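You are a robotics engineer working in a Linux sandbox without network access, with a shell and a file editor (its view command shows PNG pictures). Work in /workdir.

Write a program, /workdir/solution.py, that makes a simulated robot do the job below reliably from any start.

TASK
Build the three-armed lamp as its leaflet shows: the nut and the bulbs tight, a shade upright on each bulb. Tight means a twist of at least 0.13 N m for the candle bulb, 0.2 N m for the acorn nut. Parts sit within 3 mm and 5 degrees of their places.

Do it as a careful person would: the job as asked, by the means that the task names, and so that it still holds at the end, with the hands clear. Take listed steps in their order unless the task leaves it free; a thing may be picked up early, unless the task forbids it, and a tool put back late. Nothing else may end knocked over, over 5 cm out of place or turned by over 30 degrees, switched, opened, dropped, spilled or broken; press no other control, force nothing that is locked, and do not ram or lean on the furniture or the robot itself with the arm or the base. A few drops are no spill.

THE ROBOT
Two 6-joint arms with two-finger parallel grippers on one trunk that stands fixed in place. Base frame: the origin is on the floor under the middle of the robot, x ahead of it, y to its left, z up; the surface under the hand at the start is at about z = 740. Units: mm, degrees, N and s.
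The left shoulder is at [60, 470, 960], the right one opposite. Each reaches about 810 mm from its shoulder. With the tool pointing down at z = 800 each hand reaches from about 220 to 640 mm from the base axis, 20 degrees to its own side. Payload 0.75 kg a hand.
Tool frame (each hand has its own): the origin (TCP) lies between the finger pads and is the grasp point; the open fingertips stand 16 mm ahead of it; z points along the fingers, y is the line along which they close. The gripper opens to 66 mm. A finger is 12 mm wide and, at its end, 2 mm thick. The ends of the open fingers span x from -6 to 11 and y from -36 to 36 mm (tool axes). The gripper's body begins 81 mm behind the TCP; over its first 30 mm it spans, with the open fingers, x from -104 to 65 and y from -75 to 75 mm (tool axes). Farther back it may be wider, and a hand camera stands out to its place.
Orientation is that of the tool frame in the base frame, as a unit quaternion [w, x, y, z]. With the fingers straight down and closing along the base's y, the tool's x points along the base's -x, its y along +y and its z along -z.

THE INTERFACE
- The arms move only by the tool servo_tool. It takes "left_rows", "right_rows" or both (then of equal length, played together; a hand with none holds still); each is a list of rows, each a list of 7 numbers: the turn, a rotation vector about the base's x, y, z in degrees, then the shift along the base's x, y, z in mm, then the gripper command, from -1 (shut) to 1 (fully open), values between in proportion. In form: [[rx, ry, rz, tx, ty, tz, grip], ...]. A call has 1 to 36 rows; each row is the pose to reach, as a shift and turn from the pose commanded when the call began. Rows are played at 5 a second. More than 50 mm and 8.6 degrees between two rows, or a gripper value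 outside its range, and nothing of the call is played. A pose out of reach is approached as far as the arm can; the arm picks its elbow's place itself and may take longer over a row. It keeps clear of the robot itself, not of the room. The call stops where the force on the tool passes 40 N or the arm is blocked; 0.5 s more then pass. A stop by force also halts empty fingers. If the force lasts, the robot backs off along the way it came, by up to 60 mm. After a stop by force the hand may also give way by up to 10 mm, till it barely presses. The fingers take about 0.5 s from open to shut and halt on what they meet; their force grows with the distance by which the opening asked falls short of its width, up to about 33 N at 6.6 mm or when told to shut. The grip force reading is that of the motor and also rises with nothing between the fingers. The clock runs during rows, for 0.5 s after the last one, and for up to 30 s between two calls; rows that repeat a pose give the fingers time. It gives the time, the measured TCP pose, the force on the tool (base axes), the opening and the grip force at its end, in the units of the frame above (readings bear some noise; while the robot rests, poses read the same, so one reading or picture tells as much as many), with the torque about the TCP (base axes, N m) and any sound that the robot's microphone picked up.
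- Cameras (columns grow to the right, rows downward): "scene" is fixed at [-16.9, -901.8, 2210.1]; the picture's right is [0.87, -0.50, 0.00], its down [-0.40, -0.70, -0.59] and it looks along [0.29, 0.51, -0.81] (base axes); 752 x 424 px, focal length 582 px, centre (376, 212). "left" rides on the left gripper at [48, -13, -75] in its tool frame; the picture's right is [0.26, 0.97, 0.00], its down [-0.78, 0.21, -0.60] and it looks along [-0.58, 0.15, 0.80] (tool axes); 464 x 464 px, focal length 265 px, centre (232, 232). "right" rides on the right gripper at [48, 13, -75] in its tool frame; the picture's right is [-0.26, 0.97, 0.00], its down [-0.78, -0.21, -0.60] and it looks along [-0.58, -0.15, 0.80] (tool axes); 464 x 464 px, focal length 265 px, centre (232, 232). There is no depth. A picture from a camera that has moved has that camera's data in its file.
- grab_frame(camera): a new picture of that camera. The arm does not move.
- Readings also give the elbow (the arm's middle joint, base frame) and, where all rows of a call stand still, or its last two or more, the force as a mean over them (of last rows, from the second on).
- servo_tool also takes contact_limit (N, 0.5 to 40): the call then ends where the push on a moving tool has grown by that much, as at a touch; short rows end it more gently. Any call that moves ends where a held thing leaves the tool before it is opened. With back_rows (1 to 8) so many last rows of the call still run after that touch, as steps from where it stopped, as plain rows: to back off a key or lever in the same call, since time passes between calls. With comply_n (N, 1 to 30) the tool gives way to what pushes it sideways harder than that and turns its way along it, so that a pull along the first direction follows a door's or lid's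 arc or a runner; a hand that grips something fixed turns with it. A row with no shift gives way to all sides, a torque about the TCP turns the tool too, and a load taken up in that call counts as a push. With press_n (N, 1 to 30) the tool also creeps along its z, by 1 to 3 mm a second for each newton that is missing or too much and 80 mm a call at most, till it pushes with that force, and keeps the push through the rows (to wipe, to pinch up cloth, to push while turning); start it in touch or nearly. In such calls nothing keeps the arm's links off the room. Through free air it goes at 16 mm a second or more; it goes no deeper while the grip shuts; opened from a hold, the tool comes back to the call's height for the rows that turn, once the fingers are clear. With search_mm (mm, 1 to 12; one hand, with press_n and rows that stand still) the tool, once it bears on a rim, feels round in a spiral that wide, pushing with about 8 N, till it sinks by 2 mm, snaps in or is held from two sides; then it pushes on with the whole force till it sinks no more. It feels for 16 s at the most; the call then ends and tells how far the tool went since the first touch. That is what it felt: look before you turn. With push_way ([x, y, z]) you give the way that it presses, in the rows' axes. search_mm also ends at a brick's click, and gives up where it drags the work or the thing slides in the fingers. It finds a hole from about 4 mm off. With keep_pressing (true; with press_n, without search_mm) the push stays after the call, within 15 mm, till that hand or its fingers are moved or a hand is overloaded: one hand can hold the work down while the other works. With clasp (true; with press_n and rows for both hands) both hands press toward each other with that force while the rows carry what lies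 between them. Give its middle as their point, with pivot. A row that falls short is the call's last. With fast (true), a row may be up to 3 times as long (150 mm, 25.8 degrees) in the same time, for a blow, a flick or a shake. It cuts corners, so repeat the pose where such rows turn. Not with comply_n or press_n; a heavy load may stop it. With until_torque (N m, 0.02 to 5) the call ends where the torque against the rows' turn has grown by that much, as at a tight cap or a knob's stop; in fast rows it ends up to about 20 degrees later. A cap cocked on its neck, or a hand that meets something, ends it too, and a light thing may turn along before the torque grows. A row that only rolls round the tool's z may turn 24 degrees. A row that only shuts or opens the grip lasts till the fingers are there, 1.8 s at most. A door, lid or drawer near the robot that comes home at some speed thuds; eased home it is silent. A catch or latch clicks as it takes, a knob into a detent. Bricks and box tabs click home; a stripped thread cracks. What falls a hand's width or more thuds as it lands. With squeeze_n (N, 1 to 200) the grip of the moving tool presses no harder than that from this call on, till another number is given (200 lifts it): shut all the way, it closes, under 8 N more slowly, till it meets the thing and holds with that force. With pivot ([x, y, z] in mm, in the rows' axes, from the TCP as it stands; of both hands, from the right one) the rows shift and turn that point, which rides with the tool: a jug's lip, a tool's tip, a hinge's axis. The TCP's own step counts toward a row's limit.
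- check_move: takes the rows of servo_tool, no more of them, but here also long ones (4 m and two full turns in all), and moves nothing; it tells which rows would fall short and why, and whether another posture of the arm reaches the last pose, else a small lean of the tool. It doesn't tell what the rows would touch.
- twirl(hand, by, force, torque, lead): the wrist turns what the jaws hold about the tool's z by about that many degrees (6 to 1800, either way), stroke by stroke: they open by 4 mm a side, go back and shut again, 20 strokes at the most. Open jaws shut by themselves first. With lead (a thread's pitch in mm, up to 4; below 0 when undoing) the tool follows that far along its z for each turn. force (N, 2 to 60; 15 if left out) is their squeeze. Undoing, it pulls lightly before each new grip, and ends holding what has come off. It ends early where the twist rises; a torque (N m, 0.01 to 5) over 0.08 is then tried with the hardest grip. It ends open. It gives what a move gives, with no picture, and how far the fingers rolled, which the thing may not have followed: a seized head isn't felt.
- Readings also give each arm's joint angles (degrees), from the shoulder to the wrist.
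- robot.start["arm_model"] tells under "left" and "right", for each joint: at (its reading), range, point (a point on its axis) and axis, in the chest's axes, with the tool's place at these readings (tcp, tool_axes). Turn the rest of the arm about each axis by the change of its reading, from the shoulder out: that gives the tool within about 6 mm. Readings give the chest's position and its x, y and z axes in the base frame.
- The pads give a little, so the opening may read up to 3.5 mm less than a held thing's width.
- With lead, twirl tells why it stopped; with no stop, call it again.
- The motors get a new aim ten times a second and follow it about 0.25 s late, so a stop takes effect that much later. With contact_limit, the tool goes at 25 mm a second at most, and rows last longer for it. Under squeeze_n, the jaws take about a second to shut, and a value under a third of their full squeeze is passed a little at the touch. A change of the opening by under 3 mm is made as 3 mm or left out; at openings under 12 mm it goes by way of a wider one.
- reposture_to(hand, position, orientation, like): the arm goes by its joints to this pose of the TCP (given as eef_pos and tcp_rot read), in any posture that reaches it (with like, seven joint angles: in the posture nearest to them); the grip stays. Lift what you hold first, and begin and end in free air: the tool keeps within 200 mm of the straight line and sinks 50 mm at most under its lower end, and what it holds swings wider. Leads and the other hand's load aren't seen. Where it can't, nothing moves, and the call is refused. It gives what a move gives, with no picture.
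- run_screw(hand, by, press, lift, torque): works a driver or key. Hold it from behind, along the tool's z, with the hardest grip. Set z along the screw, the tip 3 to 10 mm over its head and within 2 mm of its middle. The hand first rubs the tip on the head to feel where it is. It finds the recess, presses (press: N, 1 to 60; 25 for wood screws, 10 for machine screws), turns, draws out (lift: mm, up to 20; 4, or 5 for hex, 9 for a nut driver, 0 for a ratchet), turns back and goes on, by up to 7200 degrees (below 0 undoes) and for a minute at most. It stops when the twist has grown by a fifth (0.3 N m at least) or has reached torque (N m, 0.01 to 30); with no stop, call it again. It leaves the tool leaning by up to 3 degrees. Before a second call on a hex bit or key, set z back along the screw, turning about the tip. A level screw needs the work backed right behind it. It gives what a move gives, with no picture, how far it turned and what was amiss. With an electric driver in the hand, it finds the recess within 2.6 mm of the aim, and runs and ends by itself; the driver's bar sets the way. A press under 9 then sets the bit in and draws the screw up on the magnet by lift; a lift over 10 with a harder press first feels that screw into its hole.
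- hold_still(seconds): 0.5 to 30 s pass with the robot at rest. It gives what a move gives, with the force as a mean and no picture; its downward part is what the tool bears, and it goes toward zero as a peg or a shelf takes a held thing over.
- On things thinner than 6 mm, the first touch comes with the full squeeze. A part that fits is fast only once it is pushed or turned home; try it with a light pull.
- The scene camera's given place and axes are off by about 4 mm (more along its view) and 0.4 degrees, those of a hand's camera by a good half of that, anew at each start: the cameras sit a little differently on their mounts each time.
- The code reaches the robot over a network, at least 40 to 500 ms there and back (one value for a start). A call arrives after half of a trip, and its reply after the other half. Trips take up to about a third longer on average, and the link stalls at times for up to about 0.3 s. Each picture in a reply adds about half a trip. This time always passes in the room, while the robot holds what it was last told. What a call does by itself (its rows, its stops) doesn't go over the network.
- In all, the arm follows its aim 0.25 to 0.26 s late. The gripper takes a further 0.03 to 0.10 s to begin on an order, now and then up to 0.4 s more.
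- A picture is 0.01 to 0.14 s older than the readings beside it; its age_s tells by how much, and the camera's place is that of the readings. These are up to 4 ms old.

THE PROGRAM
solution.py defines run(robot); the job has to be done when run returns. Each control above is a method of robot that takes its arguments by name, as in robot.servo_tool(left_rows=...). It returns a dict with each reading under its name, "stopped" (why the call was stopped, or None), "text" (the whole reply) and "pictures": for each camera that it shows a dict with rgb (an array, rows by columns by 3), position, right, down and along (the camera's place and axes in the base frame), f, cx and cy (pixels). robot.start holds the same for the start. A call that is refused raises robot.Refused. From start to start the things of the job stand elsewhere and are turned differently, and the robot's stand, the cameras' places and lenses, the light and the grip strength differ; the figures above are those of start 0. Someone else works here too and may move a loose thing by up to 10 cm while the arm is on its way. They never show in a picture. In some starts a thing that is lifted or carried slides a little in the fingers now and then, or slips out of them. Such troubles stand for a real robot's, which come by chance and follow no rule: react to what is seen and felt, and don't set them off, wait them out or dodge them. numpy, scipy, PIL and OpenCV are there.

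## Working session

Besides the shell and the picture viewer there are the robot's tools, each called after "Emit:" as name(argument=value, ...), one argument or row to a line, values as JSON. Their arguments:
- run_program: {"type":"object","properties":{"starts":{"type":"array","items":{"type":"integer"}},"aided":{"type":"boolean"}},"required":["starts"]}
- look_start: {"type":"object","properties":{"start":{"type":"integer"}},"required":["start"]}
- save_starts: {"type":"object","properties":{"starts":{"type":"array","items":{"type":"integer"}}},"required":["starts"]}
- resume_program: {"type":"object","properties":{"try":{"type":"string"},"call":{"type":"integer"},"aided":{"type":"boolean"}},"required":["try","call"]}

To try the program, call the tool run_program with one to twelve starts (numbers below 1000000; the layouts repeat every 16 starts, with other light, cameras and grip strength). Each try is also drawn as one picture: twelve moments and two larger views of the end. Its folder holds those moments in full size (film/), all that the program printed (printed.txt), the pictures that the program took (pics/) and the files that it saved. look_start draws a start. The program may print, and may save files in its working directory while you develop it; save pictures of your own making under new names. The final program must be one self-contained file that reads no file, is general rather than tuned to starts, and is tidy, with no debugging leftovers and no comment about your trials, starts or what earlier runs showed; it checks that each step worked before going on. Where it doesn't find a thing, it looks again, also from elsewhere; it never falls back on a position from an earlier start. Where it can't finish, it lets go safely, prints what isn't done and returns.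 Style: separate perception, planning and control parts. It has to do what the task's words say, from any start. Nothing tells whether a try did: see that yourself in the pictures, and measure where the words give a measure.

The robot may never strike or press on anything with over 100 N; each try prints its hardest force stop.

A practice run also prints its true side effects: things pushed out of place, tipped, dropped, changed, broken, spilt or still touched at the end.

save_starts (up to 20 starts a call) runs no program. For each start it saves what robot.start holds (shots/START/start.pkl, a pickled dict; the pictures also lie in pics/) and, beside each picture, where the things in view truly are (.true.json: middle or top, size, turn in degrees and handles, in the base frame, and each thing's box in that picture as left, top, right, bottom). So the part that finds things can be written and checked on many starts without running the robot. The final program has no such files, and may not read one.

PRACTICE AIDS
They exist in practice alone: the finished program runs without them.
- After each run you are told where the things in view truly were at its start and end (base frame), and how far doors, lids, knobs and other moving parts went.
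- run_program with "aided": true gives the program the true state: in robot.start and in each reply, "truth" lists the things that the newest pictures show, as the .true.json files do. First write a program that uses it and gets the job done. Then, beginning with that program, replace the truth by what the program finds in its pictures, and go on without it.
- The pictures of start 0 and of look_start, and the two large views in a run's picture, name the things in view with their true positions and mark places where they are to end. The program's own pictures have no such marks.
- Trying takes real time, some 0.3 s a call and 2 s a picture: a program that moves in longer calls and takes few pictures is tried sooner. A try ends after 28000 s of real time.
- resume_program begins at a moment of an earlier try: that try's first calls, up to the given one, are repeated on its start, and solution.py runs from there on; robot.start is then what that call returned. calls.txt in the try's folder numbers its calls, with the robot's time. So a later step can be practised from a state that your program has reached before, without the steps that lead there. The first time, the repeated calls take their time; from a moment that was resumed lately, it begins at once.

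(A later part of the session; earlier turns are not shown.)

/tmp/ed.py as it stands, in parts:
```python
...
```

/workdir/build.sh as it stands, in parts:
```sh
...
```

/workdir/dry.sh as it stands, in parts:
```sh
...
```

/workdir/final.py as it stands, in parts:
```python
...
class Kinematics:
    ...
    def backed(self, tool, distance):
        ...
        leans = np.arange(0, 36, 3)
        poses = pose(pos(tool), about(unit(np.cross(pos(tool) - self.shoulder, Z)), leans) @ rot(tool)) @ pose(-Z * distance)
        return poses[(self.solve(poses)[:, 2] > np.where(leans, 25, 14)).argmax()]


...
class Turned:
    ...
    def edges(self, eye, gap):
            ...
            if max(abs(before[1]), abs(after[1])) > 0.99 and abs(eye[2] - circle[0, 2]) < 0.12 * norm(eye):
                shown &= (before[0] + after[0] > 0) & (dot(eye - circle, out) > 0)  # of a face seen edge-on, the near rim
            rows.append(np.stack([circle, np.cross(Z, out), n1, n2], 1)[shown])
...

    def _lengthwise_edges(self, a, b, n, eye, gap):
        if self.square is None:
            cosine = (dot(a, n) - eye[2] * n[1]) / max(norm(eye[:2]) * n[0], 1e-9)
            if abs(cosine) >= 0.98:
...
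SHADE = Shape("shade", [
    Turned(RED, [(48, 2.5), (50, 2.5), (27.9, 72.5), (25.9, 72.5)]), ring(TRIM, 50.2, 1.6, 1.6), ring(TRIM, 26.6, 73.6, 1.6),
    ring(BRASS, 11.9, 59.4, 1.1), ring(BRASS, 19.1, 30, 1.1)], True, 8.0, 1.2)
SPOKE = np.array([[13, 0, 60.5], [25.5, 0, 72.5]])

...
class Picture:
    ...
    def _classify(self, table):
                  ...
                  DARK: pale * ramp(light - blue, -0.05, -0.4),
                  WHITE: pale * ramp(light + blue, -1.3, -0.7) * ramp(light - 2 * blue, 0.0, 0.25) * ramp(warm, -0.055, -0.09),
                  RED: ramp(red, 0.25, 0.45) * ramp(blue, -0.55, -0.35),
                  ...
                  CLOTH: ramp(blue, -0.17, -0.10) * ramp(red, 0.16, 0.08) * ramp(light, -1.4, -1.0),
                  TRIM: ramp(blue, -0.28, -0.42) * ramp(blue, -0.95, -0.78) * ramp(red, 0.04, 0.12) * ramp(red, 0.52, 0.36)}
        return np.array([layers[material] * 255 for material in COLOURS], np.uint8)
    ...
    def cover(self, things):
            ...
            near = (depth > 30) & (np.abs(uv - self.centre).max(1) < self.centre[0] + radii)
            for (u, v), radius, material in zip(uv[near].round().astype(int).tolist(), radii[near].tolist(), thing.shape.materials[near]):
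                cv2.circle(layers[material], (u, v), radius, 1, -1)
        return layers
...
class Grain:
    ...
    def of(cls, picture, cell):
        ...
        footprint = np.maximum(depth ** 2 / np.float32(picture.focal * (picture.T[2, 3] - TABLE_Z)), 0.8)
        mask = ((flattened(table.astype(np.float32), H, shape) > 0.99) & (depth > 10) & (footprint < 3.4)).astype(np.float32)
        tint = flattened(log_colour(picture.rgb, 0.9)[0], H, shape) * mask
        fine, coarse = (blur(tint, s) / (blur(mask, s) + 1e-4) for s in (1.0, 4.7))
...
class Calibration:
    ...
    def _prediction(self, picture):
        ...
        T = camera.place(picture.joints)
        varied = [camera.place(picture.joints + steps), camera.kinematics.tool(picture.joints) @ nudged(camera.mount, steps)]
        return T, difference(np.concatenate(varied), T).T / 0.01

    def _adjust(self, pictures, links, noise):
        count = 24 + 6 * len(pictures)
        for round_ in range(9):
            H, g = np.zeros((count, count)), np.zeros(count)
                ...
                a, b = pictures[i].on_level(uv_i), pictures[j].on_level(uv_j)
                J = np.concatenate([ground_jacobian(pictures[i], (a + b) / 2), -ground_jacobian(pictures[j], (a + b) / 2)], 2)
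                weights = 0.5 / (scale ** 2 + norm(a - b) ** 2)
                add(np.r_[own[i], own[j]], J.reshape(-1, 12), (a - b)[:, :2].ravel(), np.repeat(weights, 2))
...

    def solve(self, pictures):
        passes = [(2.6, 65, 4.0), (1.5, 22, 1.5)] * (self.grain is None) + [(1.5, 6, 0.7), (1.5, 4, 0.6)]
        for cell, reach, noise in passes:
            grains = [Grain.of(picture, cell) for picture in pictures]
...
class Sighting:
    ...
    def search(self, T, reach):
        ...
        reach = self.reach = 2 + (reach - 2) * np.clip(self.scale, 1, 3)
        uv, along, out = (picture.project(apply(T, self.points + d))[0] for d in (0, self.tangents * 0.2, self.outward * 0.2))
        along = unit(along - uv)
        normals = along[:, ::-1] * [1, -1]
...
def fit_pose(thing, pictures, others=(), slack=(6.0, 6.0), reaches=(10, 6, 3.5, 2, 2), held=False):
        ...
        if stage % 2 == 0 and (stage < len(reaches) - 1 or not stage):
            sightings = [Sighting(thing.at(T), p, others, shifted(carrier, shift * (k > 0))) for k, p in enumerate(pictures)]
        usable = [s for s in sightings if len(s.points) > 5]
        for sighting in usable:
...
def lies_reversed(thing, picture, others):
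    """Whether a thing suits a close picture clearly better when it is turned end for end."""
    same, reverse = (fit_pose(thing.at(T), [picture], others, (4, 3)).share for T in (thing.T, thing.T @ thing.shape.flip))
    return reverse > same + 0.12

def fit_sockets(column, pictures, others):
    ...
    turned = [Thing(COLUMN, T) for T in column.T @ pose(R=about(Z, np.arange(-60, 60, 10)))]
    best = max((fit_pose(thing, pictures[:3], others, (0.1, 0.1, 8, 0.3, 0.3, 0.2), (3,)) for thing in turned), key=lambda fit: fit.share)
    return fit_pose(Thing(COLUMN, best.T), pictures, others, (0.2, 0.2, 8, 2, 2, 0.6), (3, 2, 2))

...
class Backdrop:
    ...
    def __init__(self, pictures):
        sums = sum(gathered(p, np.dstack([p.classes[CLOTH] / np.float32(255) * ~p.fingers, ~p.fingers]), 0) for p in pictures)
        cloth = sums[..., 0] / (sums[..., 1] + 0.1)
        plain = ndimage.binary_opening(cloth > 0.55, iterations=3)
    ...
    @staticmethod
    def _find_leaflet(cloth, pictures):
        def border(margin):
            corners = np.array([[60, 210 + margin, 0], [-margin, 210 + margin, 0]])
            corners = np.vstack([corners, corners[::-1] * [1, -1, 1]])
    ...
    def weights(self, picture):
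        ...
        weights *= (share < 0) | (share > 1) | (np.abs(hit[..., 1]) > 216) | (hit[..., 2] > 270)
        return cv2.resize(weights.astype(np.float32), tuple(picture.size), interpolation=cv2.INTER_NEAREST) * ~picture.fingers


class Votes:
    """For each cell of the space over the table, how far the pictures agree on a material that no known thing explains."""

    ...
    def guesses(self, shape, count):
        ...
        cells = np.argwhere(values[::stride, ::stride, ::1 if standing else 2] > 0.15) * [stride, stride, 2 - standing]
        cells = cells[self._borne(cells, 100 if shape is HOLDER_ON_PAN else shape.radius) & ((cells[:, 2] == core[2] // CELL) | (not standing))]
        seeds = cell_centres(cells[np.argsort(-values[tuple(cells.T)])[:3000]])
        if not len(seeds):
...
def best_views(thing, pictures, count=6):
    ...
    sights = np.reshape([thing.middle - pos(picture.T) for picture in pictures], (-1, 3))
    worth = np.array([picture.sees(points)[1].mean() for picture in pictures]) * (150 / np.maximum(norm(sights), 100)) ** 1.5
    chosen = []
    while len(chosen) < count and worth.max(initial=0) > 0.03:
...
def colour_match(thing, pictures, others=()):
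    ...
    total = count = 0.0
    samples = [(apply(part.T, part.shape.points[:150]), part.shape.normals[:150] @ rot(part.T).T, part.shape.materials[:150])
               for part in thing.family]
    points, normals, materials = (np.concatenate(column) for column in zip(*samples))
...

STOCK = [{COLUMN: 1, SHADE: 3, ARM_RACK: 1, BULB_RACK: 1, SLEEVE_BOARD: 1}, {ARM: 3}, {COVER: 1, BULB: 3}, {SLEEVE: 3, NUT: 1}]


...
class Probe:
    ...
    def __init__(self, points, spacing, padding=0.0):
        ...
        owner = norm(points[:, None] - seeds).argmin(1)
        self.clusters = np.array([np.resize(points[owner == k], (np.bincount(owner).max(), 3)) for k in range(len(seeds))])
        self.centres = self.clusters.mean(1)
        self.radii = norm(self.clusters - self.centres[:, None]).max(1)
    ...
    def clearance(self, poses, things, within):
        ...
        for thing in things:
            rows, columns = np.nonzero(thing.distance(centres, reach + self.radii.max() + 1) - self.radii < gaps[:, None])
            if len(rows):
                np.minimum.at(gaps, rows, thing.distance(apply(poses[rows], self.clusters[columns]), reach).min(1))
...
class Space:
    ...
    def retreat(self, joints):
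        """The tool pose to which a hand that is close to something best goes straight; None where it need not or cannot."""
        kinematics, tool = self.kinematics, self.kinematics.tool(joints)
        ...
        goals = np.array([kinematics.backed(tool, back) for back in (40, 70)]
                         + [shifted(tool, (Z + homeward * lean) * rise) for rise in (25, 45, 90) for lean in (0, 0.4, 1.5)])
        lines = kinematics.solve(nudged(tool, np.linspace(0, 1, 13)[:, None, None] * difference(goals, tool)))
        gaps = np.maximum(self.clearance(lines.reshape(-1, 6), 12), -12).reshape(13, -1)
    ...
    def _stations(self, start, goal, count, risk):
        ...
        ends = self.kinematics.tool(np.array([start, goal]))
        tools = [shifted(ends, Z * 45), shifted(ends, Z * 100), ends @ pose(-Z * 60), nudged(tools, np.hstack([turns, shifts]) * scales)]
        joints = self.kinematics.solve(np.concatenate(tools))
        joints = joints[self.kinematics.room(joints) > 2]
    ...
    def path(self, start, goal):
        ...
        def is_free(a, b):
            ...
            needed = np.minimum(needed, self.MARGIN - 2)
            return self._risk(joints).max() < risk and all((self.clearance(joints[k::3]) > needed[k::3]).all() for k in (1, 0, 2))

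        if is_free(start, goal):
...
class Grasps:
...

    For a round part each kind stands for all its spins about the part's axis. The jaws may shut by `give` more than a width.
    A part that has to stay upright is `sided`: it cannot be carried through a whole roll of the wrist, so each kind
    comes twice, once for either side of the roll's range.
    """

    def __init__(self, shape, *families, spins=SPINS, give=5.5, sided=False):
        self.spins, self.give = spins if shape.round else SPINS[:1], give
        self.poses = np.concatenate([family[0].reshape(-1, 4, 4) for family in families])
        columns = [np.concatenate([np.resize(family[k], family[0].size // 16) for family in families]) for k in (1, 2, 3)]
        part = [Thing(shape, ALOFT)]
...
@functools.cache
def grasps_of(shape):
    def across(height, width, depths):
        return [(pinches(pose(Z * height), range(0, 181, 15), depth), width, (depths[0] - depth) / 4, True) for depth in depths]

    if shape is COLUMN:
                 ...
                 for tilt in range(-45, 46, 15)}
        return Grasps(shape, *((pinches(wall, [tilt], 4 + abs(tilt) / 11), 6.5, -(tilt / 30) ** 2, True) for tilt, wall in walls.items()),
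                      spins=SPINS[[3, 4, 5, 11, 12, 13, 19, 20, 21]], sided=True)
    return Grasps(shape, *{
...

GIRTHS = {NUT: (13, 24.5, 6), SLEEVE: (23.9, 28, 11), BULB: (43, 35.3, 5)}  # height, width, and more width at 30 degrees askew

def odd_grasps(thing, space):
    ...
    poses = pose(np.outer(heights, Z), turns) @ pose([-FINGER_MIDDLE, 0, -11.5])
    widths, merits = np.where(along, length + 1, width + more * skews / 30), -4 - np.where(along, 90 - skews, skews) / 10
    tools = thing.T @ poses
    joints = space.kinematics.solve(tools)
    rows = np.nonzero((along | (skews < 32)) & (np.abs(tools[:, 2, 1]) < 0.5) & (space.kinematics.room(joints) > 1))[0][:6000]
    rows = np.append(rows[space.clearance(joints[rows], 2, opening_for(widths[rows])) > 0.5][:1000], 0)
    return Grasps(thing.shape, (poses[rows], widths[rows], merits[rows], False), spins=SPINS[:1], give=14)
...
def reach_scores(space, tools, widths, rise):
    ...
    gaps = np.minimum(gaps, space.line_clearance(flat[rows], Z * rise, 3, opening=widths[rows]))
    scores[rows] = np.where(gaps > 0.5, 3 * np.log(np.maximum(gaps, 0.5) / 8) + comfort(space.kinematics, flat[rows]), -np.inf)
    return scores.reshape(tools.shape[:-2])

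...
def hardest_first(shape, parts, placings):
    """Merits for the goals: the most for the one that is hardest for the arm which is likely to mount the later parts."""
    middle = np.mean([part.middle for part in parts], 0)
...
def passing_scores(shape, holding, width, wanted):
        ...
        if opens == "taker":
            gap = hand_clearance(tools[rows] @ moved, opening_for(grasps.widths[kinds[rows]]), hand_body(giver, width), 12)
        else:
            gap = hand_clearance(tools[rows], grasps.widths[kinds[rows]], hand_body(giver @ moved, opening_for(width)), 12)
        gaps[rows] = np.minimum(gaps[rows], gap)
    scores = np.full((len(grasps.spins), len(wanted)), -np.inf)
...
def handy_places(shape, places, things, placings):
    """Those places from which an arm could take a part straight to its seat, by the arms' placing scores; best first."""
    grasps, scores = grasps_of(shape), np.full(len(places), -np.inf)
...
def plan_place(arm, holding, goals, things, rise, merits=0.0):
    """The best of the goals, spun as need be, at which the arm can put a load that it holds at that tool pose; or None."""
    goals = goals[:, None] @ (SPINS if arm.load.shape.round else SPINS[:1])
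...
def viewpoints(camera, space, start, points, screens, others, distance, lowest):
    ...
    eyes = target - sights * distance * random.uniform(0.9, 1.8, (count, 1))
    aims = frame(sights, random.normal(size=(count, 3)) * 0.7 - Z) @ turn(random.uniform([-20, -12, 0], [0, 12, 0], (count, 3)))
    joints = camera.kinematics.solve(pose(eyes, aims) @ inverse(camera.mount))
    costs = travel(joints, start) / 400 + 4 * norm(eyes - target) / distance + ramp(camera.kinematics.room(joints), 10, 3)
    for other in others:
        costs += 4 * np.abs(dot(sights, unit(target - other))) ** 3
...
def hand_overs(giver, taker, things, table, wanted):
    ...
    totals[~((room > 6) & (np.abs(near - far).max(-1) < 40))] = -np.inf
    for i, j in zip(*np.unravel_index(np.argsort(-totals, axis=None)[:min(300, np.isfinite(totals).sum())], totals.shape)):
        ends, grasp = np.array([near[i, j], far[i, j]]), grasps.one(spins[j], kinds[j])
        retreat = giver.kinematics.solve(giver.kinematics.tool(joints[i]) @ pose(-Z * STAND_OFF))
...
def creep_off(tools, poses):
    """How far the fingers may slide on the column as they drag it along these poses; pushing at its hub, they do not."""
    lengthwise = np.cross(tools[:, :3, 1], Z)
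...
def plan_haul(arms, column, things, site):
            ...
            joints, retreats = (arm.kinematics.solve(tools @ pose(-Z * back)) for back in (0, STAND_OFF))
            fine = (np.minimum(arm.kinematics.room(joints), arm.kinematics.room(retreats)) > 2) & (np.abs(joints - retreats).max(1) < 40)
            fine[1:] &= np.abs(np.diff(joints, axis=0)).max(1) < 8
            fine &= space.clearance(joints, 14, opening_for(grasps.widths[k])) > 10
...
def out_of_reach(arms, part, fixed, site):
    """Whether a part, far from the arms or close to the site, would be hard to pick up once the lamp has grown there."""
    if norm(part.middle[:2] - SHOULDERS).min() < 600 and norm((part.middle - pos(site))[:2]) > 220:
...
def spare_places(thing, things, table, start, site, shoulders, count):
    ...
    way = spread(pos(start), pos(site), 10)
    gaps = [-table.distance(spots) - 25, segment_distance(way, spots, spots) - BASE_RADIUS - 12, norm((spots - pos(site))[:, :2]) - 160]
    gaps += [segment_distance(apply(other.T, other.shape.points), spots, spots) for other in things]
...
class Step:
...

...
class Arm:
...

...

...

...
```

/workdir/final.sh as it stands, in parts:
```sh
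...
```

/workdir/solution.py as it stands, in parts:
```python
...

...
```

```bash
cd /workdir; cat > /tmp/wrap.py <<'EOF'
exec(open('/tmp/ed.py').read())
sub('a_', '''        poses = pose(pos(tool), about(unit(np.cross(pos(tool) - self.shoulder, Z)), leans) @ rot(tool)) @ pose(-Z * distance)
''', '''        hinge = unit(np.cross(pos(tool) - self.shoulder, Z))
        poses = pose(pos(tool), about(hinge, leans) @ rot(tool)) @ pose(-Z * distance)
''')
sub('b_', '''(dot(eye - circle, out) > 0)  # of a face seen edge-on, the near rim''', '''(dot(eye - circle, out) > 0)  # seen edge-on: the near rim''',
 '''    def _lengthwise_edges(self, a, b, n, eye, gap):
''', '''    def _lengthwise_edges(self, a, b, n, eye, gap):
        """The outline between two points of the profile: where sight grazes a round side, or a box's corners."""
''')
sub('c_', '''72.5)]), ring(TRIM, 50.2, 1.6, 1.6), ring(TRIM, 26.6, 73.6, 1.6),
''', '''72.5)]),
    ring(TRIM, 50.2, 1.6, 1.6), ring(TRIM, 26.6, 73.6, 1.6),
''')
sub('d_', '''WHITE: pale * ramp(light + blue, -1.3, -0.7) * ramp(light - 2 * blue, 0.0, 0.25) * ramp(warm, -0.055, -0.09),''',
'''WHITE: (pale * ramp(light + blue, -1.3, -0.7) * ramp(light - 2 * blue, 0.0, 0.25)
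                          * ramp(warm, -0.055, -0.09)),''',
'''TRIM: ramp(blue, -0.28, -0.42) * ramp(blue, -0.95, -0.78) * ramp(red, 0.04, 0.12) * ramp(red, 0.52, 0.36)}''',
'''TRIM: (ramp(blue, -0.28, -0.42) * ramp(blue, -0.95, -0.78)
                         * ramp(red, 0.04, 0.12) * ramp(red, 0.52, 0.36))}''',
'''            for (u, v), radius, material in zip(uv[near].round().astype(int).tolist(), radii[near].tolist(), thing.shape.materials[near]):
''', '''            dots = zip(uv[near].round().astype(int).tolist(), radii[near].tolist(), thing.shape.materials[near])
            for (u, v), radius, material in dots:
''',
'''        mask = ((flattened(table.astype(np.float32), H, shape) > 0.99) & (depth > 10) & (footprint < 3.4)).astype(np.float32)
''', '''        bare = flattened(table.astype(np.float32), H, shape) > 0.99
        mask = (bare & (depth > 10) & (footprint < 3.4)).astype(np.float32)
''',
'''varied = [camera.place(picture.joints + steps), camera''', '''varied = [camera.place(picture.joints + steps),
                  camera''',
'''(a + b) / 2), -ground_jacobian(pictures[j]''', '''(a + b) / 2),
                                    -ground_jacobian(pictures[j]''',
'''    def _adjust(self, pictures, links, noise):
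''', '''    def _adjust(self, pictures, links, noise):
        """Fit the values and the pictures' poses so that linked pixels meet on the table."""
''',
'''    def solve(self, pictures):
''', '''    def solve(self, pictures):
        """Calibrate both arms from overlapping pictures of the table, from coarse to fine."""
''')
sub('e_', '''(picture.project(apply(T, self.points + d))[0] for d in''', '''(picture.project(apply(T, self.points + d))[0]
                          for d in''',
'''shifted(carrier, shift * (k > 0))) for k, p in''', '''shifted(carrier, shift * (k > 0)))
                         for k, p in''',
'''(4, 3)).share for T in''', '''(4, 3)).share
                     for T in''',
'''for thing in turned), key=lambda''', '''for thing in turned),
               key=lambda''')
sub('f_', '''~p.fingers]), 0) for p in pictures)''', '''~p.fingers]), 0)
                   for p in pictures)''',
'''        return cv2.resize(weights.astype(np.float32), tuple(picture.size), interpolation=cv2.INTER_NEAREST) * ~picture.fingers
''', '''        weights = cv2.resize(weights.astype(np.float32), tuple(picture.size), interpolation=cv2.INTER_NEAREST)
        return weights * ~picture.fingers
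''',
'''"""For each cell of the space over the table, how far the pictures agree on a material that no known thing explains."""''',
'''"""For each cell over the table, how far the pictures agree on a material that no known thing explains."""''',
'''else shape.radius) & ((cells[:, 2]''', '''else shape.radius)
                      & ((cells[:, 2]''',
'''    worth = np.array([picture.sees(points)[1].mean() for picture in pictures]) * (150 / np.maximum(norm(sights), 100)) ** 1.5
''', '''    nearness = (150 / np.maximum(norm(sights), 100)) ** 1.5
    worth = np.array([picture.sees(points)[1].mean() for picture in pictures]) * nearness
''',
'''@ rot(part.T).T, part.shape.materials[:150])''', '''@ rot(part.T).T,
                part.shape.materials[:150])''',
'''SLEEVE_BOARD: 1}, {ARM: 3}''', '''SLEEVE_BOARD: 1},
         {ARM: 3}''',
'''    def _find_leaflet(cloth, pictures):
''', '''    def _find_leaflet(cloth, pictures):
        """The leaflet, as the outline with the table's colour outside it and none inside."""
''')
sub('h_', '''(np.bincount(owner).max(), 3)) for k in''', '''(np.bincount(owner).max(), 3))
                                  for k in''',
'''            rows, columns = np.nonzero(thing.distance(centres, reach + self.radii.max() + 1) - self.radii < gaps[:, None])
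''', '''            least = thing.distance(centres, reach + self.radii.max() + 1) - self.radii
            rows, columns = np.nonzero(least < gaps[:, None])
''',
'''"""The tool pose to which a hand that is close to something best goes straight; None where it need not or cannot."""''',
'''"""The tool pose to which a hand close to something best goes straight; None where it need not or cannot."""''',
'''(Z + homeward * lean) * rise) for rise in''', '''(Z + homeward * lean) * rise)
                            for rise in''',
'''ends @ pose(-Z * 60), nudged(''', '''ends @ pose(-Z * 60),
                 nudged(''',
'''all((self.clearance(joints[k::3]) > needed[k::3]).all() for k in''', '''all((self.clearance(joints[k::3]) > needed[k::3]).all()
                                                           for k in''')
sub('i_', '''    For a round part each kind stands for all its spins about the part's axis. The jaws may shut by `give` more than a width.
    A part that has to stay upright is `sided`: it cannot be carried through a whole roll of the wrist, so each kind
    comes twice, once for either side of the roll's range.
''', '''    For a round part each kind stands for all its spins about the part's axis. The jaws may shut by `give` more than
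    a width. A part that has to stay upright is `sided`: it cannot be carried through a whole roll of the wrist, so
    each kind comes twice, once for either side of the roll's range.
''',
'''for family in families]) for k in (1, 2, 3)]''', '''for family in families])
                   for k in (1, 2, 3)]''',
'''def grasps_of(shape):
''', '''def grasps_of(shape):
    """The grasps on a shape, laid out round the places where the fingers can pinch it."""
''',
'''/ 4, True) for depth in depths]''', '''/ 4, True)
                for depth in depths]''',
'''** 2, True) for tilt, wall in''', '''** 2, True)
                               for tilt, wall in''',
'''GIRTHS = {NUT: (13, 24.5, 6), SLEEVE: (23.9, 28, 11), BULB: (43, 35.3, 5)}  # height, width, and more width at 30 degrees askew''',
'''# Where a lying part is gripped: the height, the width there, and how much wider it is at 30 degrees askew.
GIRTHS = {NUT: (13, 24.5, 6), SLEEVE: (23.9, 28, 11), BULB: (43, 35.3, 5)}''',
'''    widths, merits = np.where(along, length + 1, width + more * skews / 30), -4 - np.where(along, 90 - skews, skews) / 10
''', '''    widths = np.where(along, length + 1, width + more * skews / 30)
    merits = -4 - np.where(along, 90 - skews, skews) / 10
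''',
'''    rows = np.nonzero((along | (skews < 32)) & (np.abs(tools[:, 2, 1]) < 0.5) & (space.kinematics.room(joints) > 1))[0][:6000]
''', '''    usable = (along | (skews < 32)) & (np.abs(tools[:, 2, 1]) < 0.5) & (space.kinematics.room(joints) > 1)
    rows = np.nonzero(usable)[0][:6000]
''',
'''    scores[rows] = np.where(gaps > 0.5, 3 * np.log(np.maximum(gaps, 0.5) / 8) + comfort(space.kinematics, flat[rows]), -np.inf)
''', '''    ease = 3 * np.log(np.maximum(gaps, 0.5) / 8) + comfort(space.kinematics, flat[rows])
    scores[rows] = np.where(gaps > 0.5, ease, -np.inf)
''',
'''the most for the one that is hardest for the arm which is likely to mount the later parts."""''', '''the most for the one hardest for the arm that is likely to mount the later parts."""''',
'''opening_for(grasps.widths[kinds[rows]]), hand_body(giver, width), 12)''', '''opening_for(grasps.widths[kinds[rows]]),
                                 hand_body(giver, width), 12)''',
'''grasps.widths[kinds[rows]], hand_body(giver @ moved''', '''grasps.widths[kinds[rows]],
                                 hand_body(giver @ moved''',
'''"""Those places from which an arm could take a part straight to its seat, by the arms' placing scores; best first."""''',
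'''"""The places from which an arm could take a part straight to its seat, by the placing scores; best first."""''',
'''"""The best of the goals, spun as need be, at which the arm can put a load that it holds at that tool pose; or None."""''',
'''"""The best goal, spun as need be, at which the arm can put a load that it holds at that tool pose; or None."""''',
'''    aims = frame(sights, random.normal(size=(count, 3)) * 0.7 - Z) @ turn(random.uniform([-20, -12, 0], [0, 12, 0], (count, 3)))
''', '''    aims = frame(sights, random.normal(size=(count, 3)) * 0.7 - Z)
    aims = aims @ turn(random.uniform([-20, -12, 0], [0, 12, 0], (count, 3)))
''',
'''    costs = travel(joints, start) / 400 + 4 * norm(eyes - target) / distance + ramp(camera.kinematics.room(joints), 10, 3)
''', '''    cramped = ramp(camera.kinematics.room(joints), 10, 3)
    costs = travel(joints, start) / 400 + 4 * norm(eyes - target) / distance + cramped
''',
'''    for i, j in zip(*np.unravel_index(np.argsort(-totals, axis=None)[:min(300, np.isfinite(totals).sum())], totals.shape)):
''', '''    ranking = np.argsort(-totals, axis=None)[:min(300, np.isfinite(totals).sum())]
    for i, j in zip(*np.unravel_index(ranking, totals.shape)):
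''')
sub('j_', '''as they drag it along these poses; pushing at its hub, they do not."""''', '''as they drag it along these poses; pushing its hub, they do not."""''',
'''            fine = (np.minimum(arm.kinematics.room(joints), arm.kinematics.room(retreats)) > 2) & (np.abs(joints - retreats).max(1) < 40)
''', '''            room = np.minimum(arm.kinematics.room(joints), arm.kinematics.room(retreats))
            fine = (room > 2) & (np.abs(joints - retreats).max(1) < 40)
''',
'''would be hard to pick up once the lamp has grown there."""''', '''would be hard to pick up once the lamp is there."""''',
'''- BASE_RADIUS - 12, norm((spots''', '''- BASE_RADIUS - 12,
            norm((spots''',
'''    costs = norm(spots - thing.middle) / 250 - np.minimum(gaps, 55) / 10 + 6 * ramp(reach, 480, 720) + 3 * ramp(reach, 380, 260)
''', '''    costs = (norm(spots - thing.middle) / 250 - np.minimum(gaps, 55) / 10
             + 6 * ramp(reach, 480, 720) + 3 * ramp(reach, 380, 260))
''')
sub('k_', '''< 20 for rider in anchor.riders)]''', '''< 20
                           for rider in anchor.riders)]''')
sub('m_', '''        self.joints = coarse + np.linalg.solve(J.T @ J + np.eye(6), J.T @ difference(told, self.kinematics.tool(coarse, False)))
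''', '''        gap = difference(told, self.kinematics.tool(coarse, true=False))
        self.joints = coarse + np.linalg.solve(J.T @ J + np.eye(6), J.T @ gap)
''',
'''            stopped = self.account(piece, self.robot.servo_tool(**{self.hand + "_rows": self.rows(piece, line[k])}, **options))
''', '''            reply = self.robot.servo_tool(**{self.hand + "_rows": self.rows(piece, line[k])}, **options)
            stopped = self.account(piece, reply)
''',
'''norm(steps[:, 3:]) / 36, np.abs(''', '''norm(steps[:, 3:]) / 36,
                                  np.abs(''')
sub('p_', '''.clearance(goals) for things in''', '''.clearance(goals)
                          for things in''',
'''        for goal in viewpoints(arm.camera, space, arm.joints, np.reshape(points, (-1, 3)), screens, eyes, distance, lowest)[:3]:
''', '''        points = np.reshape(points, (-1, 3))
        for goal in viewpoints(arm.camera, space, arm.joints, points, screens, eyes, distance, lowest)[:3]:
''',
'''"""Refit the whole lamp, and then the branch with this part, which has play in its socket; returns whether it was seen."""''',
'''"""Refit the lamp, then this part's branch, which has play in its socket; returns whether it was seen."""''')
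sub('r_', '''"""Feel whether the hand still holds its load; if not, keep clear of where that may be until it has been looked for."""''',
'''"""Feel whether the hand still holds its load; if not, keep clear of where that may be till it is looked for."""''')
sub('s_', '''    ahead = arm.kinematics.solve(np.array([shifted(seated, hover + Z * 17), shifted(seated, hover / 2), seated, stand_off(seated)]))
''', '''    way = [shifted(seated, hover + Z * 17), shifted(seated, hover / 2), seated, stand_off(seated)]
    ahead = arm.kinematics.solve(np.array(way))
''',
'''"""Roll on till the wrist's end, till the thread is tight or till the fingers slide off; returns the highest twist borne."""''',
'''"""Roll on till the wrist's end, the thread is tight or the fingers slide off; returns the highest twist borne."""''',
'''returns the pictures, and the pose that takes what they show to the arm's readings."""''', '''returns the pictures, and the pose that takes them to the arm's readings."""''',
'''    if not cell.view(viewer, part.middle + np.outer([-8, 0, 8], Z), [pos(arm.camera.place(arm.joints))], ahead, part, 170):
''', '''    points = part.middle + np.outer([-8, 0, 8], Z)
    if not cell.view(viewer, points, [pos(arm.camera.place(arm.joints))], ahead, part, 170):
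''')
sub('t_', '''"""One move towards having the column and the parts in reach, with room round it; returns whether one was needed."""''',
'''"""One move towards having the column in reach, with room round it; returns whether one was needed."""''',
'''        if self.shift_one([part for part in loose if in_the_way(part, column.T, site) or out_of_reach(cell.arms, part, fixed, site)]):
''', '''        if self.shift_one([part for part in loose
                           if in_the_way(part, column.T, site) or out_of_reach(cell.arms, part, fixed, site)]):
''',
'''rise + spare) for arm in cell.arms}''', '''rise + spare)
                    for arm in cell.arms}''',
'''        if arm is None or self.shift_one([other for other in self.loose if other is not part and burial(part, [other]) > 0.7]):
            return arm is not None
''', '''        if arm is None:
            return False
        if self.shift_one([other for other in self.loose if other is not part and burial(part, [other]) > 0.7]):
            return True
''',
'''        cell, rise = self.cell, step.depth + 22 + spare
        shades = [part for part in self.column.family if part.shape is step.shape is SHADE and part not in self.relayed
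                  and np.isfinite(placing_scores(cell.other(arm).kinematics, SHADE, part.T[None], cell.besides(part), rise)).any()]
''', '''        cell, other, rise = self.cell, self.cell.other(arm).kinematics, step.depth + 22 + spare
        shades = [part for part in self.column.family if part.shape is step.shape is SHADE and part not in self.relayed
                  and np.isfinite(placing_scores(other, SHADE, part.T[None], cell.besides(part), rise)).any()]
''',
'''        for bulb, shade in [(bulb, shade) for bulb in self.column.family if bulb.shape is BULB for shade in bulb.riders]:
''', '''        bulbs = [part for part in self.column.family if part.shape is BULB]
        for bulb, shade in [(bulb, shade) for bulb in bulbs for shade in bulb.riders]:
''',
'''"""Look again; parts on a thread that are not tight yet count as mounted, like any other, if found at a free seat."""''',
'''"""Look again; any loose part that is found at a free seat counts as mounted, also one not yet tight."""''',
'score, arm, grasp, place, part =', '_, arm, grasp, place, part =',
'score, arm, grasp, part =', '_, arm, grasp, part =')
EOF
python /tmp/wrap.py && ./final.sh && awk 'length>120' final.py | wc -l; python -m py_compile final.py; python -m pyflakes final.py 2>&1 | head
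# shadowing check for the newly introduced local names
python - <<'EOF'
import ast,glob,builtins
new=ast.parse(open('/workdir/final.py').read())
tops={n.name for n in new.body if isinstance(n,(ast.FunctionDef,ast.ClassDef))}|{t.id for n in new.body if isinstance(n,ast.Assign) for t in ast.walk(n) if isinstance(t,ast.Name) and isinstance(t.ctx,ast.Store)}
import re
old=ast.parse(''.join(l for f in sorted(glob.glob('/tmp/src_bak8/[a-z]_*.py')) for l in open(f) if not re.match(r'^\s*(note\(.*\)|mark\(self\))$',l)))
def funcs(t):
    out={}
    for n in t.body:
        if isinstance(n,ast.FunctionDef):out[n.name]=n
        if isinstance(n,ast.ClassDef):
            for m in n.body:
                if isinstance(m,ast.FunctionDef):out[n.name+'.'+m.name]=m
    return out
def body(f):
    b=f.body[1:] if ast.get_docstring(f) else f.body
    return [ast.dump(x) for x in b]
fo,fn=funcs(old),funcs(new)
for k in fn:
    if body(fo[k])!=body(fn[k]):
        names=lambda f,c=None:[x.id for x in ast.walk(f) if isinstance(x,ast.Name) and (c is None or isinstance(x.ctx,c))]+[a.arg for a in ast.walk(f) if isinstance(a,ast.arg)]
        from collections import Counter
        added=Counter(names(fn[k],ast.Store))-Counter(names(fo[k],ast.Store))
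        print(k,{a:('WAS-USED' if a in names(fo[k]) else '')+('GLOBAL' if a in tops else '') for a in added})
EOF
```

```text
0
python3.13: No module named pyflakes
Kinematics.backed {'hinge': ''}
Picture.cover {'dots': ''}
Grain.of {'bare': ''}
Backdrop.weights {'weights': 'WAS-USED'}
best_views {'nearness': ''}
Probe.clearance {'least': ''}
odd_grasps {'usable': ''}
reach_scores {'ease': ''}
viewpoints {'aims': 'WAS-USED', 'cramped': ''}
hand_overs {'ranking': ''}
plan_haul {'room': ''}
Arm.read {'gap': ''}
Arm.play {'reply': ''}
Cell.view {'points': 'WAS-USED'}
line_up {'way': ''}
tighten {'points': ''}
Job.shift_one {'_': ''}
Job.fit_one {'_': 'WAS-USED'}
Job.relay {'other': ''}
Job.review {'bulbs': '', 'part': ''}
```

```bash
cd /workdir; ./build.sh dev/h.py; python - <<'EOF'
from lib import *
for h in HANDS:
    k=Kinematics(h);T=k.tool(PARKED);print(h,pos(T).round(),axis_z(T).round(2))
EOF
grep -n "class Backdrop" -A22 src/f_*; ls runs | tail -12; grep -E "mark|fetch" runs/028_start160/log.txt | head -12 | cut -c1-200; cat dev/x_drop.py
```

```text
left [ 302.  382. 1008.] [ 0.16 -0.06 -0.98]
right [ 302. -382. 1008.] [ 0.16  0.06 -0.98]
35:class Backdrop:
36-    """The table top's outline and the leaflet that stands on it."""
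37-
38-    def __init__(self, pictures):
39-        sums = sum(gathered(p, np.dstack([p.classes[CLOTH] / np.float32(255) * ~p.fingers, ~p.fingers]), 0)
40-                   for p in pictures)
41-        cloth = sums[..., 0] / (sums[..., 1] + 0.1)
42-        plain = ndimage.binary_opening(cloth > 0.55, iterations=3)
43-        labels = ndimage.label(plain)[0]
44-        cells = np.argwhere(labels == np.bincount(labels[plain]).argmax())
45-        outline = cv2.boxPoints(cv2.minAreaRect((GRID_CORNER[:2] + cells * CELL).astype(np.float32)))
46-        self.table = Hull(CLOTH, [(x, y, z) for x, y in outline for z in (0, 2000)])
47-        self.leaflet = self._find_leaflet(np.minimum(cloth, 0.4), pictures)
48-
49-    @staticmethod
50-    def _find_leaflet(cloth, pictures):
51-        """The leaflet, as the outline with the table's colour outside it and none inside."""
52-        def border(margin):
53-            corners = np.array([[60, 210 + margin, 0], [-margin, 210 + margin, 0]])
54-            corners = np.vstack([corners, corners[::-1] * [1, -1, 1]])
55-            return np.vstack([spread(a, b, 12) for a, b in zip(corners, corners[1:])])
56-
57-        places = np.stack(np.meshgrid(np.arange(540, 860, 6), np.arange(-260, 260, 8), TABLE_Z), -1).reshape(-1, 1, 3)
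026_start141
026_start142
026_start143
026_start147
028_start160
028_start164
028_start167
028_start170
028_start173
028_start175
030_start12
030_start5
  34 ---- mark clock 64.5 cpu 35 mem 547
  34 fetch bulb [376.57  65.89 757.28] left scores [ 2.87  5.44 -4.37] width 35.3 lean 7.61 shift to [356.85 577.01 766.93]
  52 ---- mark clock 130.4 cpu 48 mem 547
  52 fetch cover [386.23 -24.22 747.7 ] right scores [ 2.87 -4.37] width 51.6 lean 0.39 shift to [ 540.04 -420.01  740.17]
  68 ---- mark clock 172.1 cpu 57 mem 547
  68 fetch nut [571.    -8.58 753.53] right scores [-4.37] width 36.85 lean 48.91 shift to [ 477.88 -481.27  752.09]
  86 ---- mark clock 217.2 cpu 64 mem 547
 109 ---- mark clock 270.5 cpu 67 mem 547
 109 fetch arm [521.73 470.59 784.  ] left scores [1.76 -inf 5.83] width 13.1 lean 3.93 tilt 0.0 [-0.16 -0.79]
 141 ---- mark clock 335.1 cpu 71 mem 547
 141 fetch arm [567.84 323.45 805.57] left scores [1.76 -inf] width 13.1 lean 1.38 tilt 0.0 [-0.16 -0.16]
 170 ---- mark clock 388.4 cpu 74 mem 547


# ---------------- experiment: let shades fall, then look
def _work(job):
    c=job.cell;job.take_bearings();job.upset=False;arm=c.arms[1]
    for shade,(height,tilt) in zip(sorted(of(c,SHADE),key=lambda t:t.middle[0]),DROPS):
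        places=job.places_for(shade,SHOULDERS[1:])
        _,a,grasp,place=plan_shift([arm],shade,c.besides(shade),places,[])
        pick_up(c,arm,shade,grasp)
        goals=[pose(pos(place)+Z*height,about(heading(az),tilt)@rot(place)) for az in range(0,360,30)]
        q=arm.kinematics.solve(np.array(goals)@inverse(arm.load.T));ok=c.space(arm).clearance(q)+np.minimum(arm.kinematics.room(q),15)
        c.go(arm,q[ok.argmax()]);note('drop at',pos(place),height,tilt)
        arm.open_to(OPEN);arm.load=None;arm.robot.hold_still(seconds=2)
        shade.move_to(place);c.things.append(shade);c.spots=[shade.middle];c.wary=True
        job.free_hands();job.take_bearings()
        note('shades',[(t.middle.round().tolist(),round(float(angle_between(axis_z(t.T),Z))),round(float(azimuth(axis_z(t.T))))) for t in of(c,SHADE)])
        mark(job)
Job.work=_work
DROPS=[(200,4),(200,15),(90,60)]
```

```bash
cd /workdir; python - <<'EOF'
exec(open('/tmp/ed.py').read())
sub('r_','''def haul(cell, column, site):''','''def leave_load(cell, arm):
    """Park an arm; a load that it still holds goes straight down till something bears it, and is left there."""
    cell.park(arm)
    if not arm.load:
        return
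    for _ in range(6):
        height = arm.tool[2, 3]
        arm.press(2, 20)
        if height - arm.tool[2, 3] < 5:
            break
    let_go(cell, arm)
    cell.park(arm)


def haul(cell, column, site):''')
sub('t_','''[functools.partial(self.cell.park, arm) for arm in self.cell.arms]
''','''[functools.partial(leave_load, self.cell, arm)
                                                  for arm in self.cell.arms]
''')
sub('t_','''        moves = [self.free_hands] * self.upset + [functools.partial(leave_load, self.cell, arm)
                                                  for arm in self.cell.arms]
        for move in moves:
''','''        parkings = [functools.partial(leave_load, self.cell, arm) for arm in self.cell.arms]
        for move in [self.free_hands] * self.upset + parkings:
''')
EOF
cat > dev/x_last.py <<'EOF'


# ---------------- experiment: give up with a part in the hand
RESUME=('028_start160',34)
def put_down(cell,arm,goal):raise Mishap('test: cannot put it down')
_leave=leave_load
def leave_load(cell,arm):
    note('leave',arm.hand,bool(arm.load),pos(arm.tool));_leave(cell,arm);note('left',arm.hand,bool(arm.load),pos(arm.tool))
EOF
cat dev/h.py dev/x_last.py > /tmp/hx.py; ./build.sh /tmp/hx.py; python -m py_compile solution.py; head -3 runs/028_start160/calls.txt; ls runs/028_start160 | head -50 | tr '\n' ' '
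```

```text
1 0.9 s reposture_to
2 3.4 s servo_tool
3 3.7 s grab_frame
109.ck 141.ck 170.ck 198.ck 243.ck 281.ck 314.ck 34.ck 460.ck 491.ck 519.ck 52.ck 550.ck 585.ck 657.ck 68.ck 686.ck 750.ck 779.ck 857.ck 86.ck 887.ck 913.ck 943.ck calls.pkl calls.txt film film.png grain.pkl log.txt ov pics printed.txt solution.py 
```

Emit:
resume_program(
  try="028_start160",
  call=34,
)

```text
start 160: the program ran to its end; ended at 155 s after 29 calls; force stops 0; side effects: bra bulb on the floor; picture: runs/031_start160/film.png
truly, at the start (base frame, mm): lamp column middle [606.0, 124.0, 807.0], turned -113.0 degrees; lamp arm middle [530.0, 464.0, 783.0], turned -55.0 degrees; candle sleeve middle [296.0, 211.0, 764.0], turned -42.0 degrees; small red shade middle [623.0, -115.0, 778.0], turned -82.0 degrees; lamp arm middle [576.0, 317.0, 805.0], turned 88.0 degrees; candle sleeve middle [456.0, -384.0, 764.0], turned 7.0 degrees; small red shade middle [629.0, -294.0, 778.0], turned 100.0 degrees; lamp arm middle [685.0, 353.0, 764.0], turned -56.0 degrees; candle sleeve middle [497.0, -339.0, 764.0], turned -107.0 degrees; small red shade middle [494.0, -183.0, 778.0], turned -180.0 degrees; column cover middle [392.0, -29.0, 748.0], turned -32.0 degrees; candle bulb middle [382.0, 61.0, 757.0], turned -60.0 degrees; candle bulb middle [293.0, 332.0, 757.0], turned -178.0 degrees; candle bulb middle [359.0, 187.0, 757.0], turned -37.0 degrees; acorn nut middle [577.0, -14.0, 753.0], turned 85.0 degrees; sleeve board middle [370.0, -185.0, 753.0], turned -90.0 degrees
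truly, at the end (base frame, mm): lamp column middle [606.0, 124.0, 807.0], turned -113.0 degrees; lamp arm middle [530.0, 464.0, 783.0], turned -55.0 degrees; candle sleeve middle [296.0, 211.0, 764.0], turned -42.0 degrees; small red shade middle [623.0, -115.0, 778.0], turned -82.0 degrees; lamp arm middle [576.0, 317.0, 805.0], turned 88.0 degrees; candle sleeve middle [456.0, -384.0, 764.0], turned 7.0 degrees; small red shade middle [629.0, -294.0, 778.0], turned 100.0 degrees; lamp arm middle [685.0, 353.0, 764.0], turned -56.0 degrees; candle sleeve middle [497.0, -339.0, 764.0], turned -107.0 degrees; small red shade middle [494.0, -183.0, 778.0], turned -180.0 degrees; column cover middle [392.0, -29.0, 748.0], turned -32.0 degrees; candle bulb middle [625.0, 536.0, 17.0], turned -37.0 degrees; candle bulb middle [305.0, 276.0, 757.0], turned -87.0 degrees; candle bulb middle [359.0, 187.0, 757.0], turned -37.0 degrees; acorn nut middle [577.0, -14.0, 753.0], turned 85.0 degrees; bulb rack middle [385.0, 340.0, 751.0], turned -90.0 degrees
Trying again: test: cannot put it down
Trying again: test: cannot put it down
Trying again: test: cannot put it down
Trying again: test: cannot put it down
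Trying again: test: cannot put it down
Trying again: test: cannot put it down
Trying again: test: cannot put it down
Trying again: test: cannot put it down
Trying again: test: cannot put it down
While standing clear: test: cannot put it down
Not done: 3 x arm, 1 x cover, 1 x nut, 3 x sleeve, 3 x bulb, 3 x shade
```

```bash
cd /workdir; grep -v "^ *[0-9]* *at " runs/031_start160/log.txt | cut -c1-260 | tail -22; tail -16 runs/031_start160/calls.txt
```

```text
  34 ---- mark clock 64.7 cpu 1 mem 109
  34 fetch bulb [376.57  65.89 757.28] left scores [ 2.87  5.44 -4.37] width 35.3 lean 7.61 shift to [356.85 577.01 766.93]
  36 refit bulb [-0.17 -0.02 -0.81 -0.15  0.82  0.02] [0.74] [108] q 0.74
  40    around 0.95 [-0.06  0.01  0.05 -0.25  0.15  1.14]
  41    shut [ 0.27  0.26  0.02 -0.25  1.95 -1.99] width 35.3 32.7
  42 MISHAP test: cannot put it down
  43 MISHAP test: cannot put it down
  44 MISHAP test: cannot put it down
  45 MISHAP test: cannot put it down
  46 MISHAP test: cannot put it down
  47 MISHAP test: cannot put it down
  48 MISHAP test: cannot put it down
  49 MISHAP test: cannot put it down
  50 MISHAP test: cannot put it down
  51 leave left True [379.84  62.83 817.65]
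  62 left left False [ 295.05  392.72 1005.06]
  62 leave right False [ 265.45 -504.6   955.68]
  63 left right False [ 297.92 -381.85 1006.94]
  63 END clock 155.2 cpu 16
48 106.0 s servo_tool
49 108.6 s servo_tool
50 111.2 s servo_tool
51 113.7 s servo_tool
52 118.1 s servo_tool
53 122.9 s servo_tool
54 127.6 s servo_tool
55 132.4 s servo_tool
56 137.2 s servo_tool
57 142.0 s servo_tool
58 146.7 s servo_tool
59 148.1 s servo_tool
60 150.2 s servo_tool
61 151.3 s reposture_to
62 153.1 s servo_tool
63 155.2 s servo_tool
```

View /workdir/runs/031_start160/film.png

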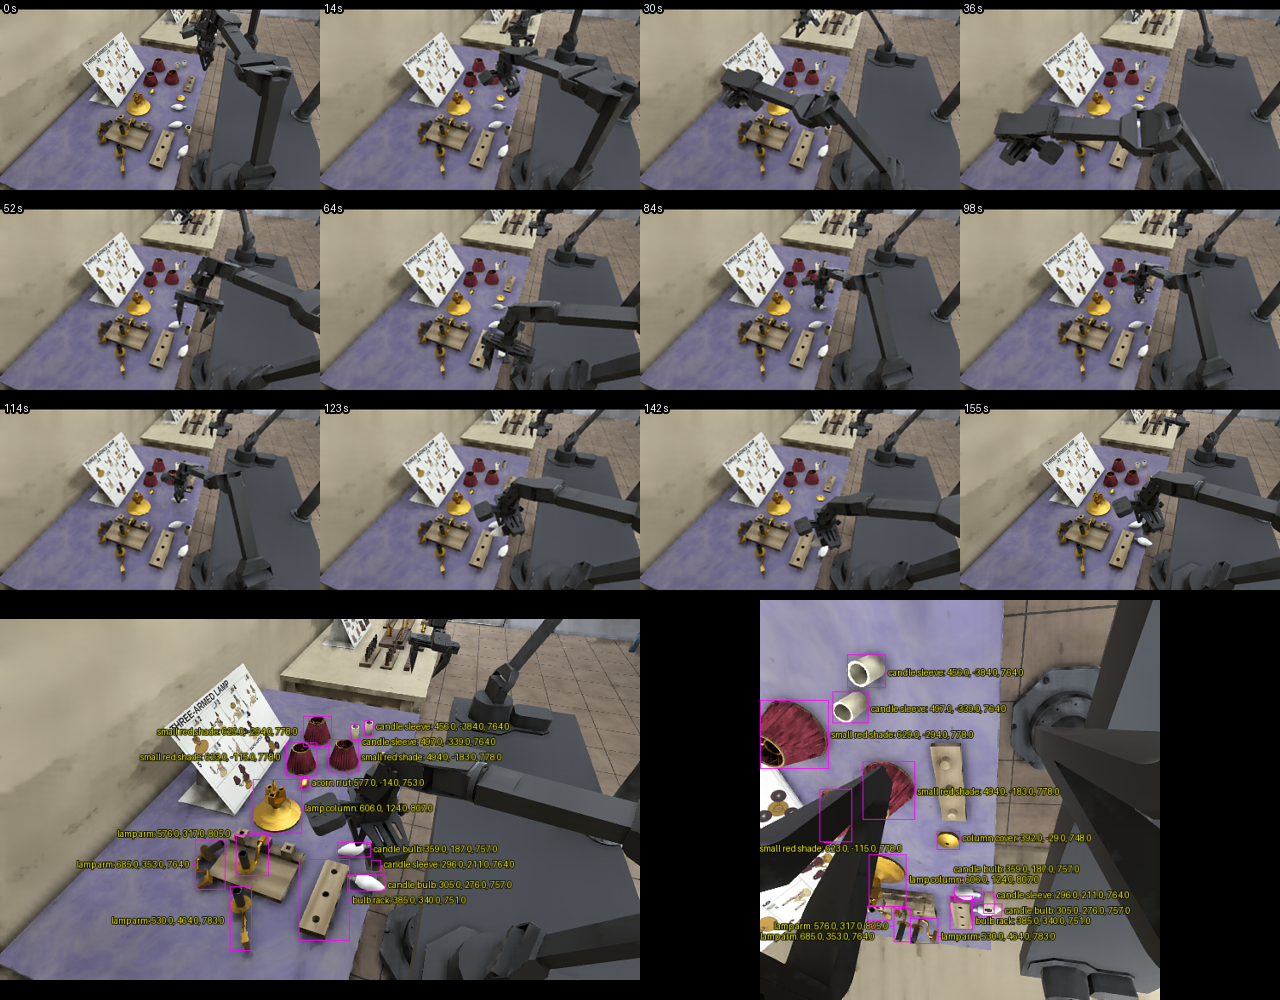

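```bash
cd /workdir; python - <<'EOF'
exec(open('/tmp/ed.py').read())
import re
p='/workdir/src/r_handling.py';s=open(p).read()
a=s.index('def leave_load');b=s.index('def haul(cell');open(p,'w').write(s[:a]+s[b:])
sub('t_','functools.partial(leave_load, self.cell, arm)','functools.partial(self.cell.park, arm)',
'''        return wants
''','''        return wants + [f"putting the {arm.load.shape.name} down" for arm in self.cell.arms if arm.load]
''')
EOF
./build.sh dev/h.py; ./final.sh; cp final.py solution.py; diff <(cat /tmp/src_bak8/r_*) src/r_*; timeout 575 ./dry.sh | cut -c1-220
```

```text
76c76
<     """Feel whether the hand still holds its load; if not, keep clear of where that may be until it has been looked for."""
---
>     """Feel whether the hand still holds its load; if not, keep clear of where that may be till it is looked for."""
0 70s 47 m 166 pics buLv coRv nuR~(-5)v HL[350  10] arL arL arLv arL> coR nuR slL slR slR buL buL buL shR shR shR  
1 51s 53 m 175 pics coLv nuL~v HR[360  30] HL[360  30] arL arL arL(-6)> coL nuL slR slR slR buL buL buL(-4) shR shR shL shR  
2 58s 50 m 168 pics shRv HR[330 -40] HR[330 -40] HR[330 -40] arL arL arL(-5)> coL nuR slR slR slR buL buL buL shR shR shR  
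3 42s 52 m 175 pics arLv arLv HL[360  20] HR[360  20] arL arL arL> coR nuL slR slR slR buL buL buL shR shR shL shR  
4 71s 50 m 168 pics coLv nuRv buL~v HL[320  30] arL arL> arL(-4)> coL nuR slR slR slR buL buL buL shR shR shR  
5 38s 45 m 167 pics HL[350  30] arL arL arL coR nuR slR slR slL buL buL buL(-3)> shR shR shL shR  
6 50s 51 m 175 pics slLv nuLv HL[370  90] HL[370  90] arL arL arL(-5)> coL nuL slR slL slL buL buL buL shR shR(-4) shL shR  
7 58s 66 m 202 pics buLv arLv coLv HL[360  80] HL[360  80] HL[360  80] HL[360  80] arL arL(-6)> arL(-12)>> coL nuR slR slR slR buL buL buL shR shL shR shL shR  
8 46s 44 m 158 pics nuRv buR~(-7)v HR[320  80] arL arL arL coR nuR slR slR slR buL buR buL shR shR(-4) shR  
9 63s 57 m 176 pics arRv buLv coRv HL[330 -10] HR[330 -10] HR[330 -10] arR arL(-4)> arL(-7)> coR nuL slL slR slR buL buL buL shR shR shR  
10 73s 70 m 186 pics buLv nuLv HL[370 190] arL(-13)>> arL(-13)>> arL(-14)>> coL nuL slL slR slL buL buL buL shL shRv shL shRv shL  
11 56s 56 m 179 pics slRv coLv HR[370  20] arL arL> arL(-7)> coL nuR slR slR slR buL buL buL(-4)> shR shR shL shR  
12 45s 43 m 156 pics slLv HR[320 -30] arL arL arL coR nuL slL slR slR buL buL buL shR shR shR  
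13 48s 53 m 170 pics slLv buRv nuRv buL~(-11)v HR[370 -30] arL arL> arL(-4)> coL nuR slR slR slL buL buL buR shR shR shR  
14 59s 51 m 168 pics buLv buRv coRv HR[330 -20] arL arL> arL(-4)> coR nuR slR slR slR buR buL buL shR shR shR  
15 75s 70 m 204 pics arLv slRv coLv HL[360  80] nuL~(-9)v arL(-4)> arL(-12)>> arL(-13)>> coL nuL slR slR slR buL buL buL(-3)> shR shL shR(-3) shL shR  
```

```bash
cd /workdir; cmp final.py solution.py && md5sum solution.py; grep -nE "note\(|mark\(|open\(|pickle|truth" solution.py; rm -rf /tmp/src_bak9; cp -r src /tmp/src_bak9; df -h /workdir | tail -1
```

```text
b140e1380938e3bcf976db87683250fc  solution.py
/dev/vda        252G  5.4G   76G   7% /
```

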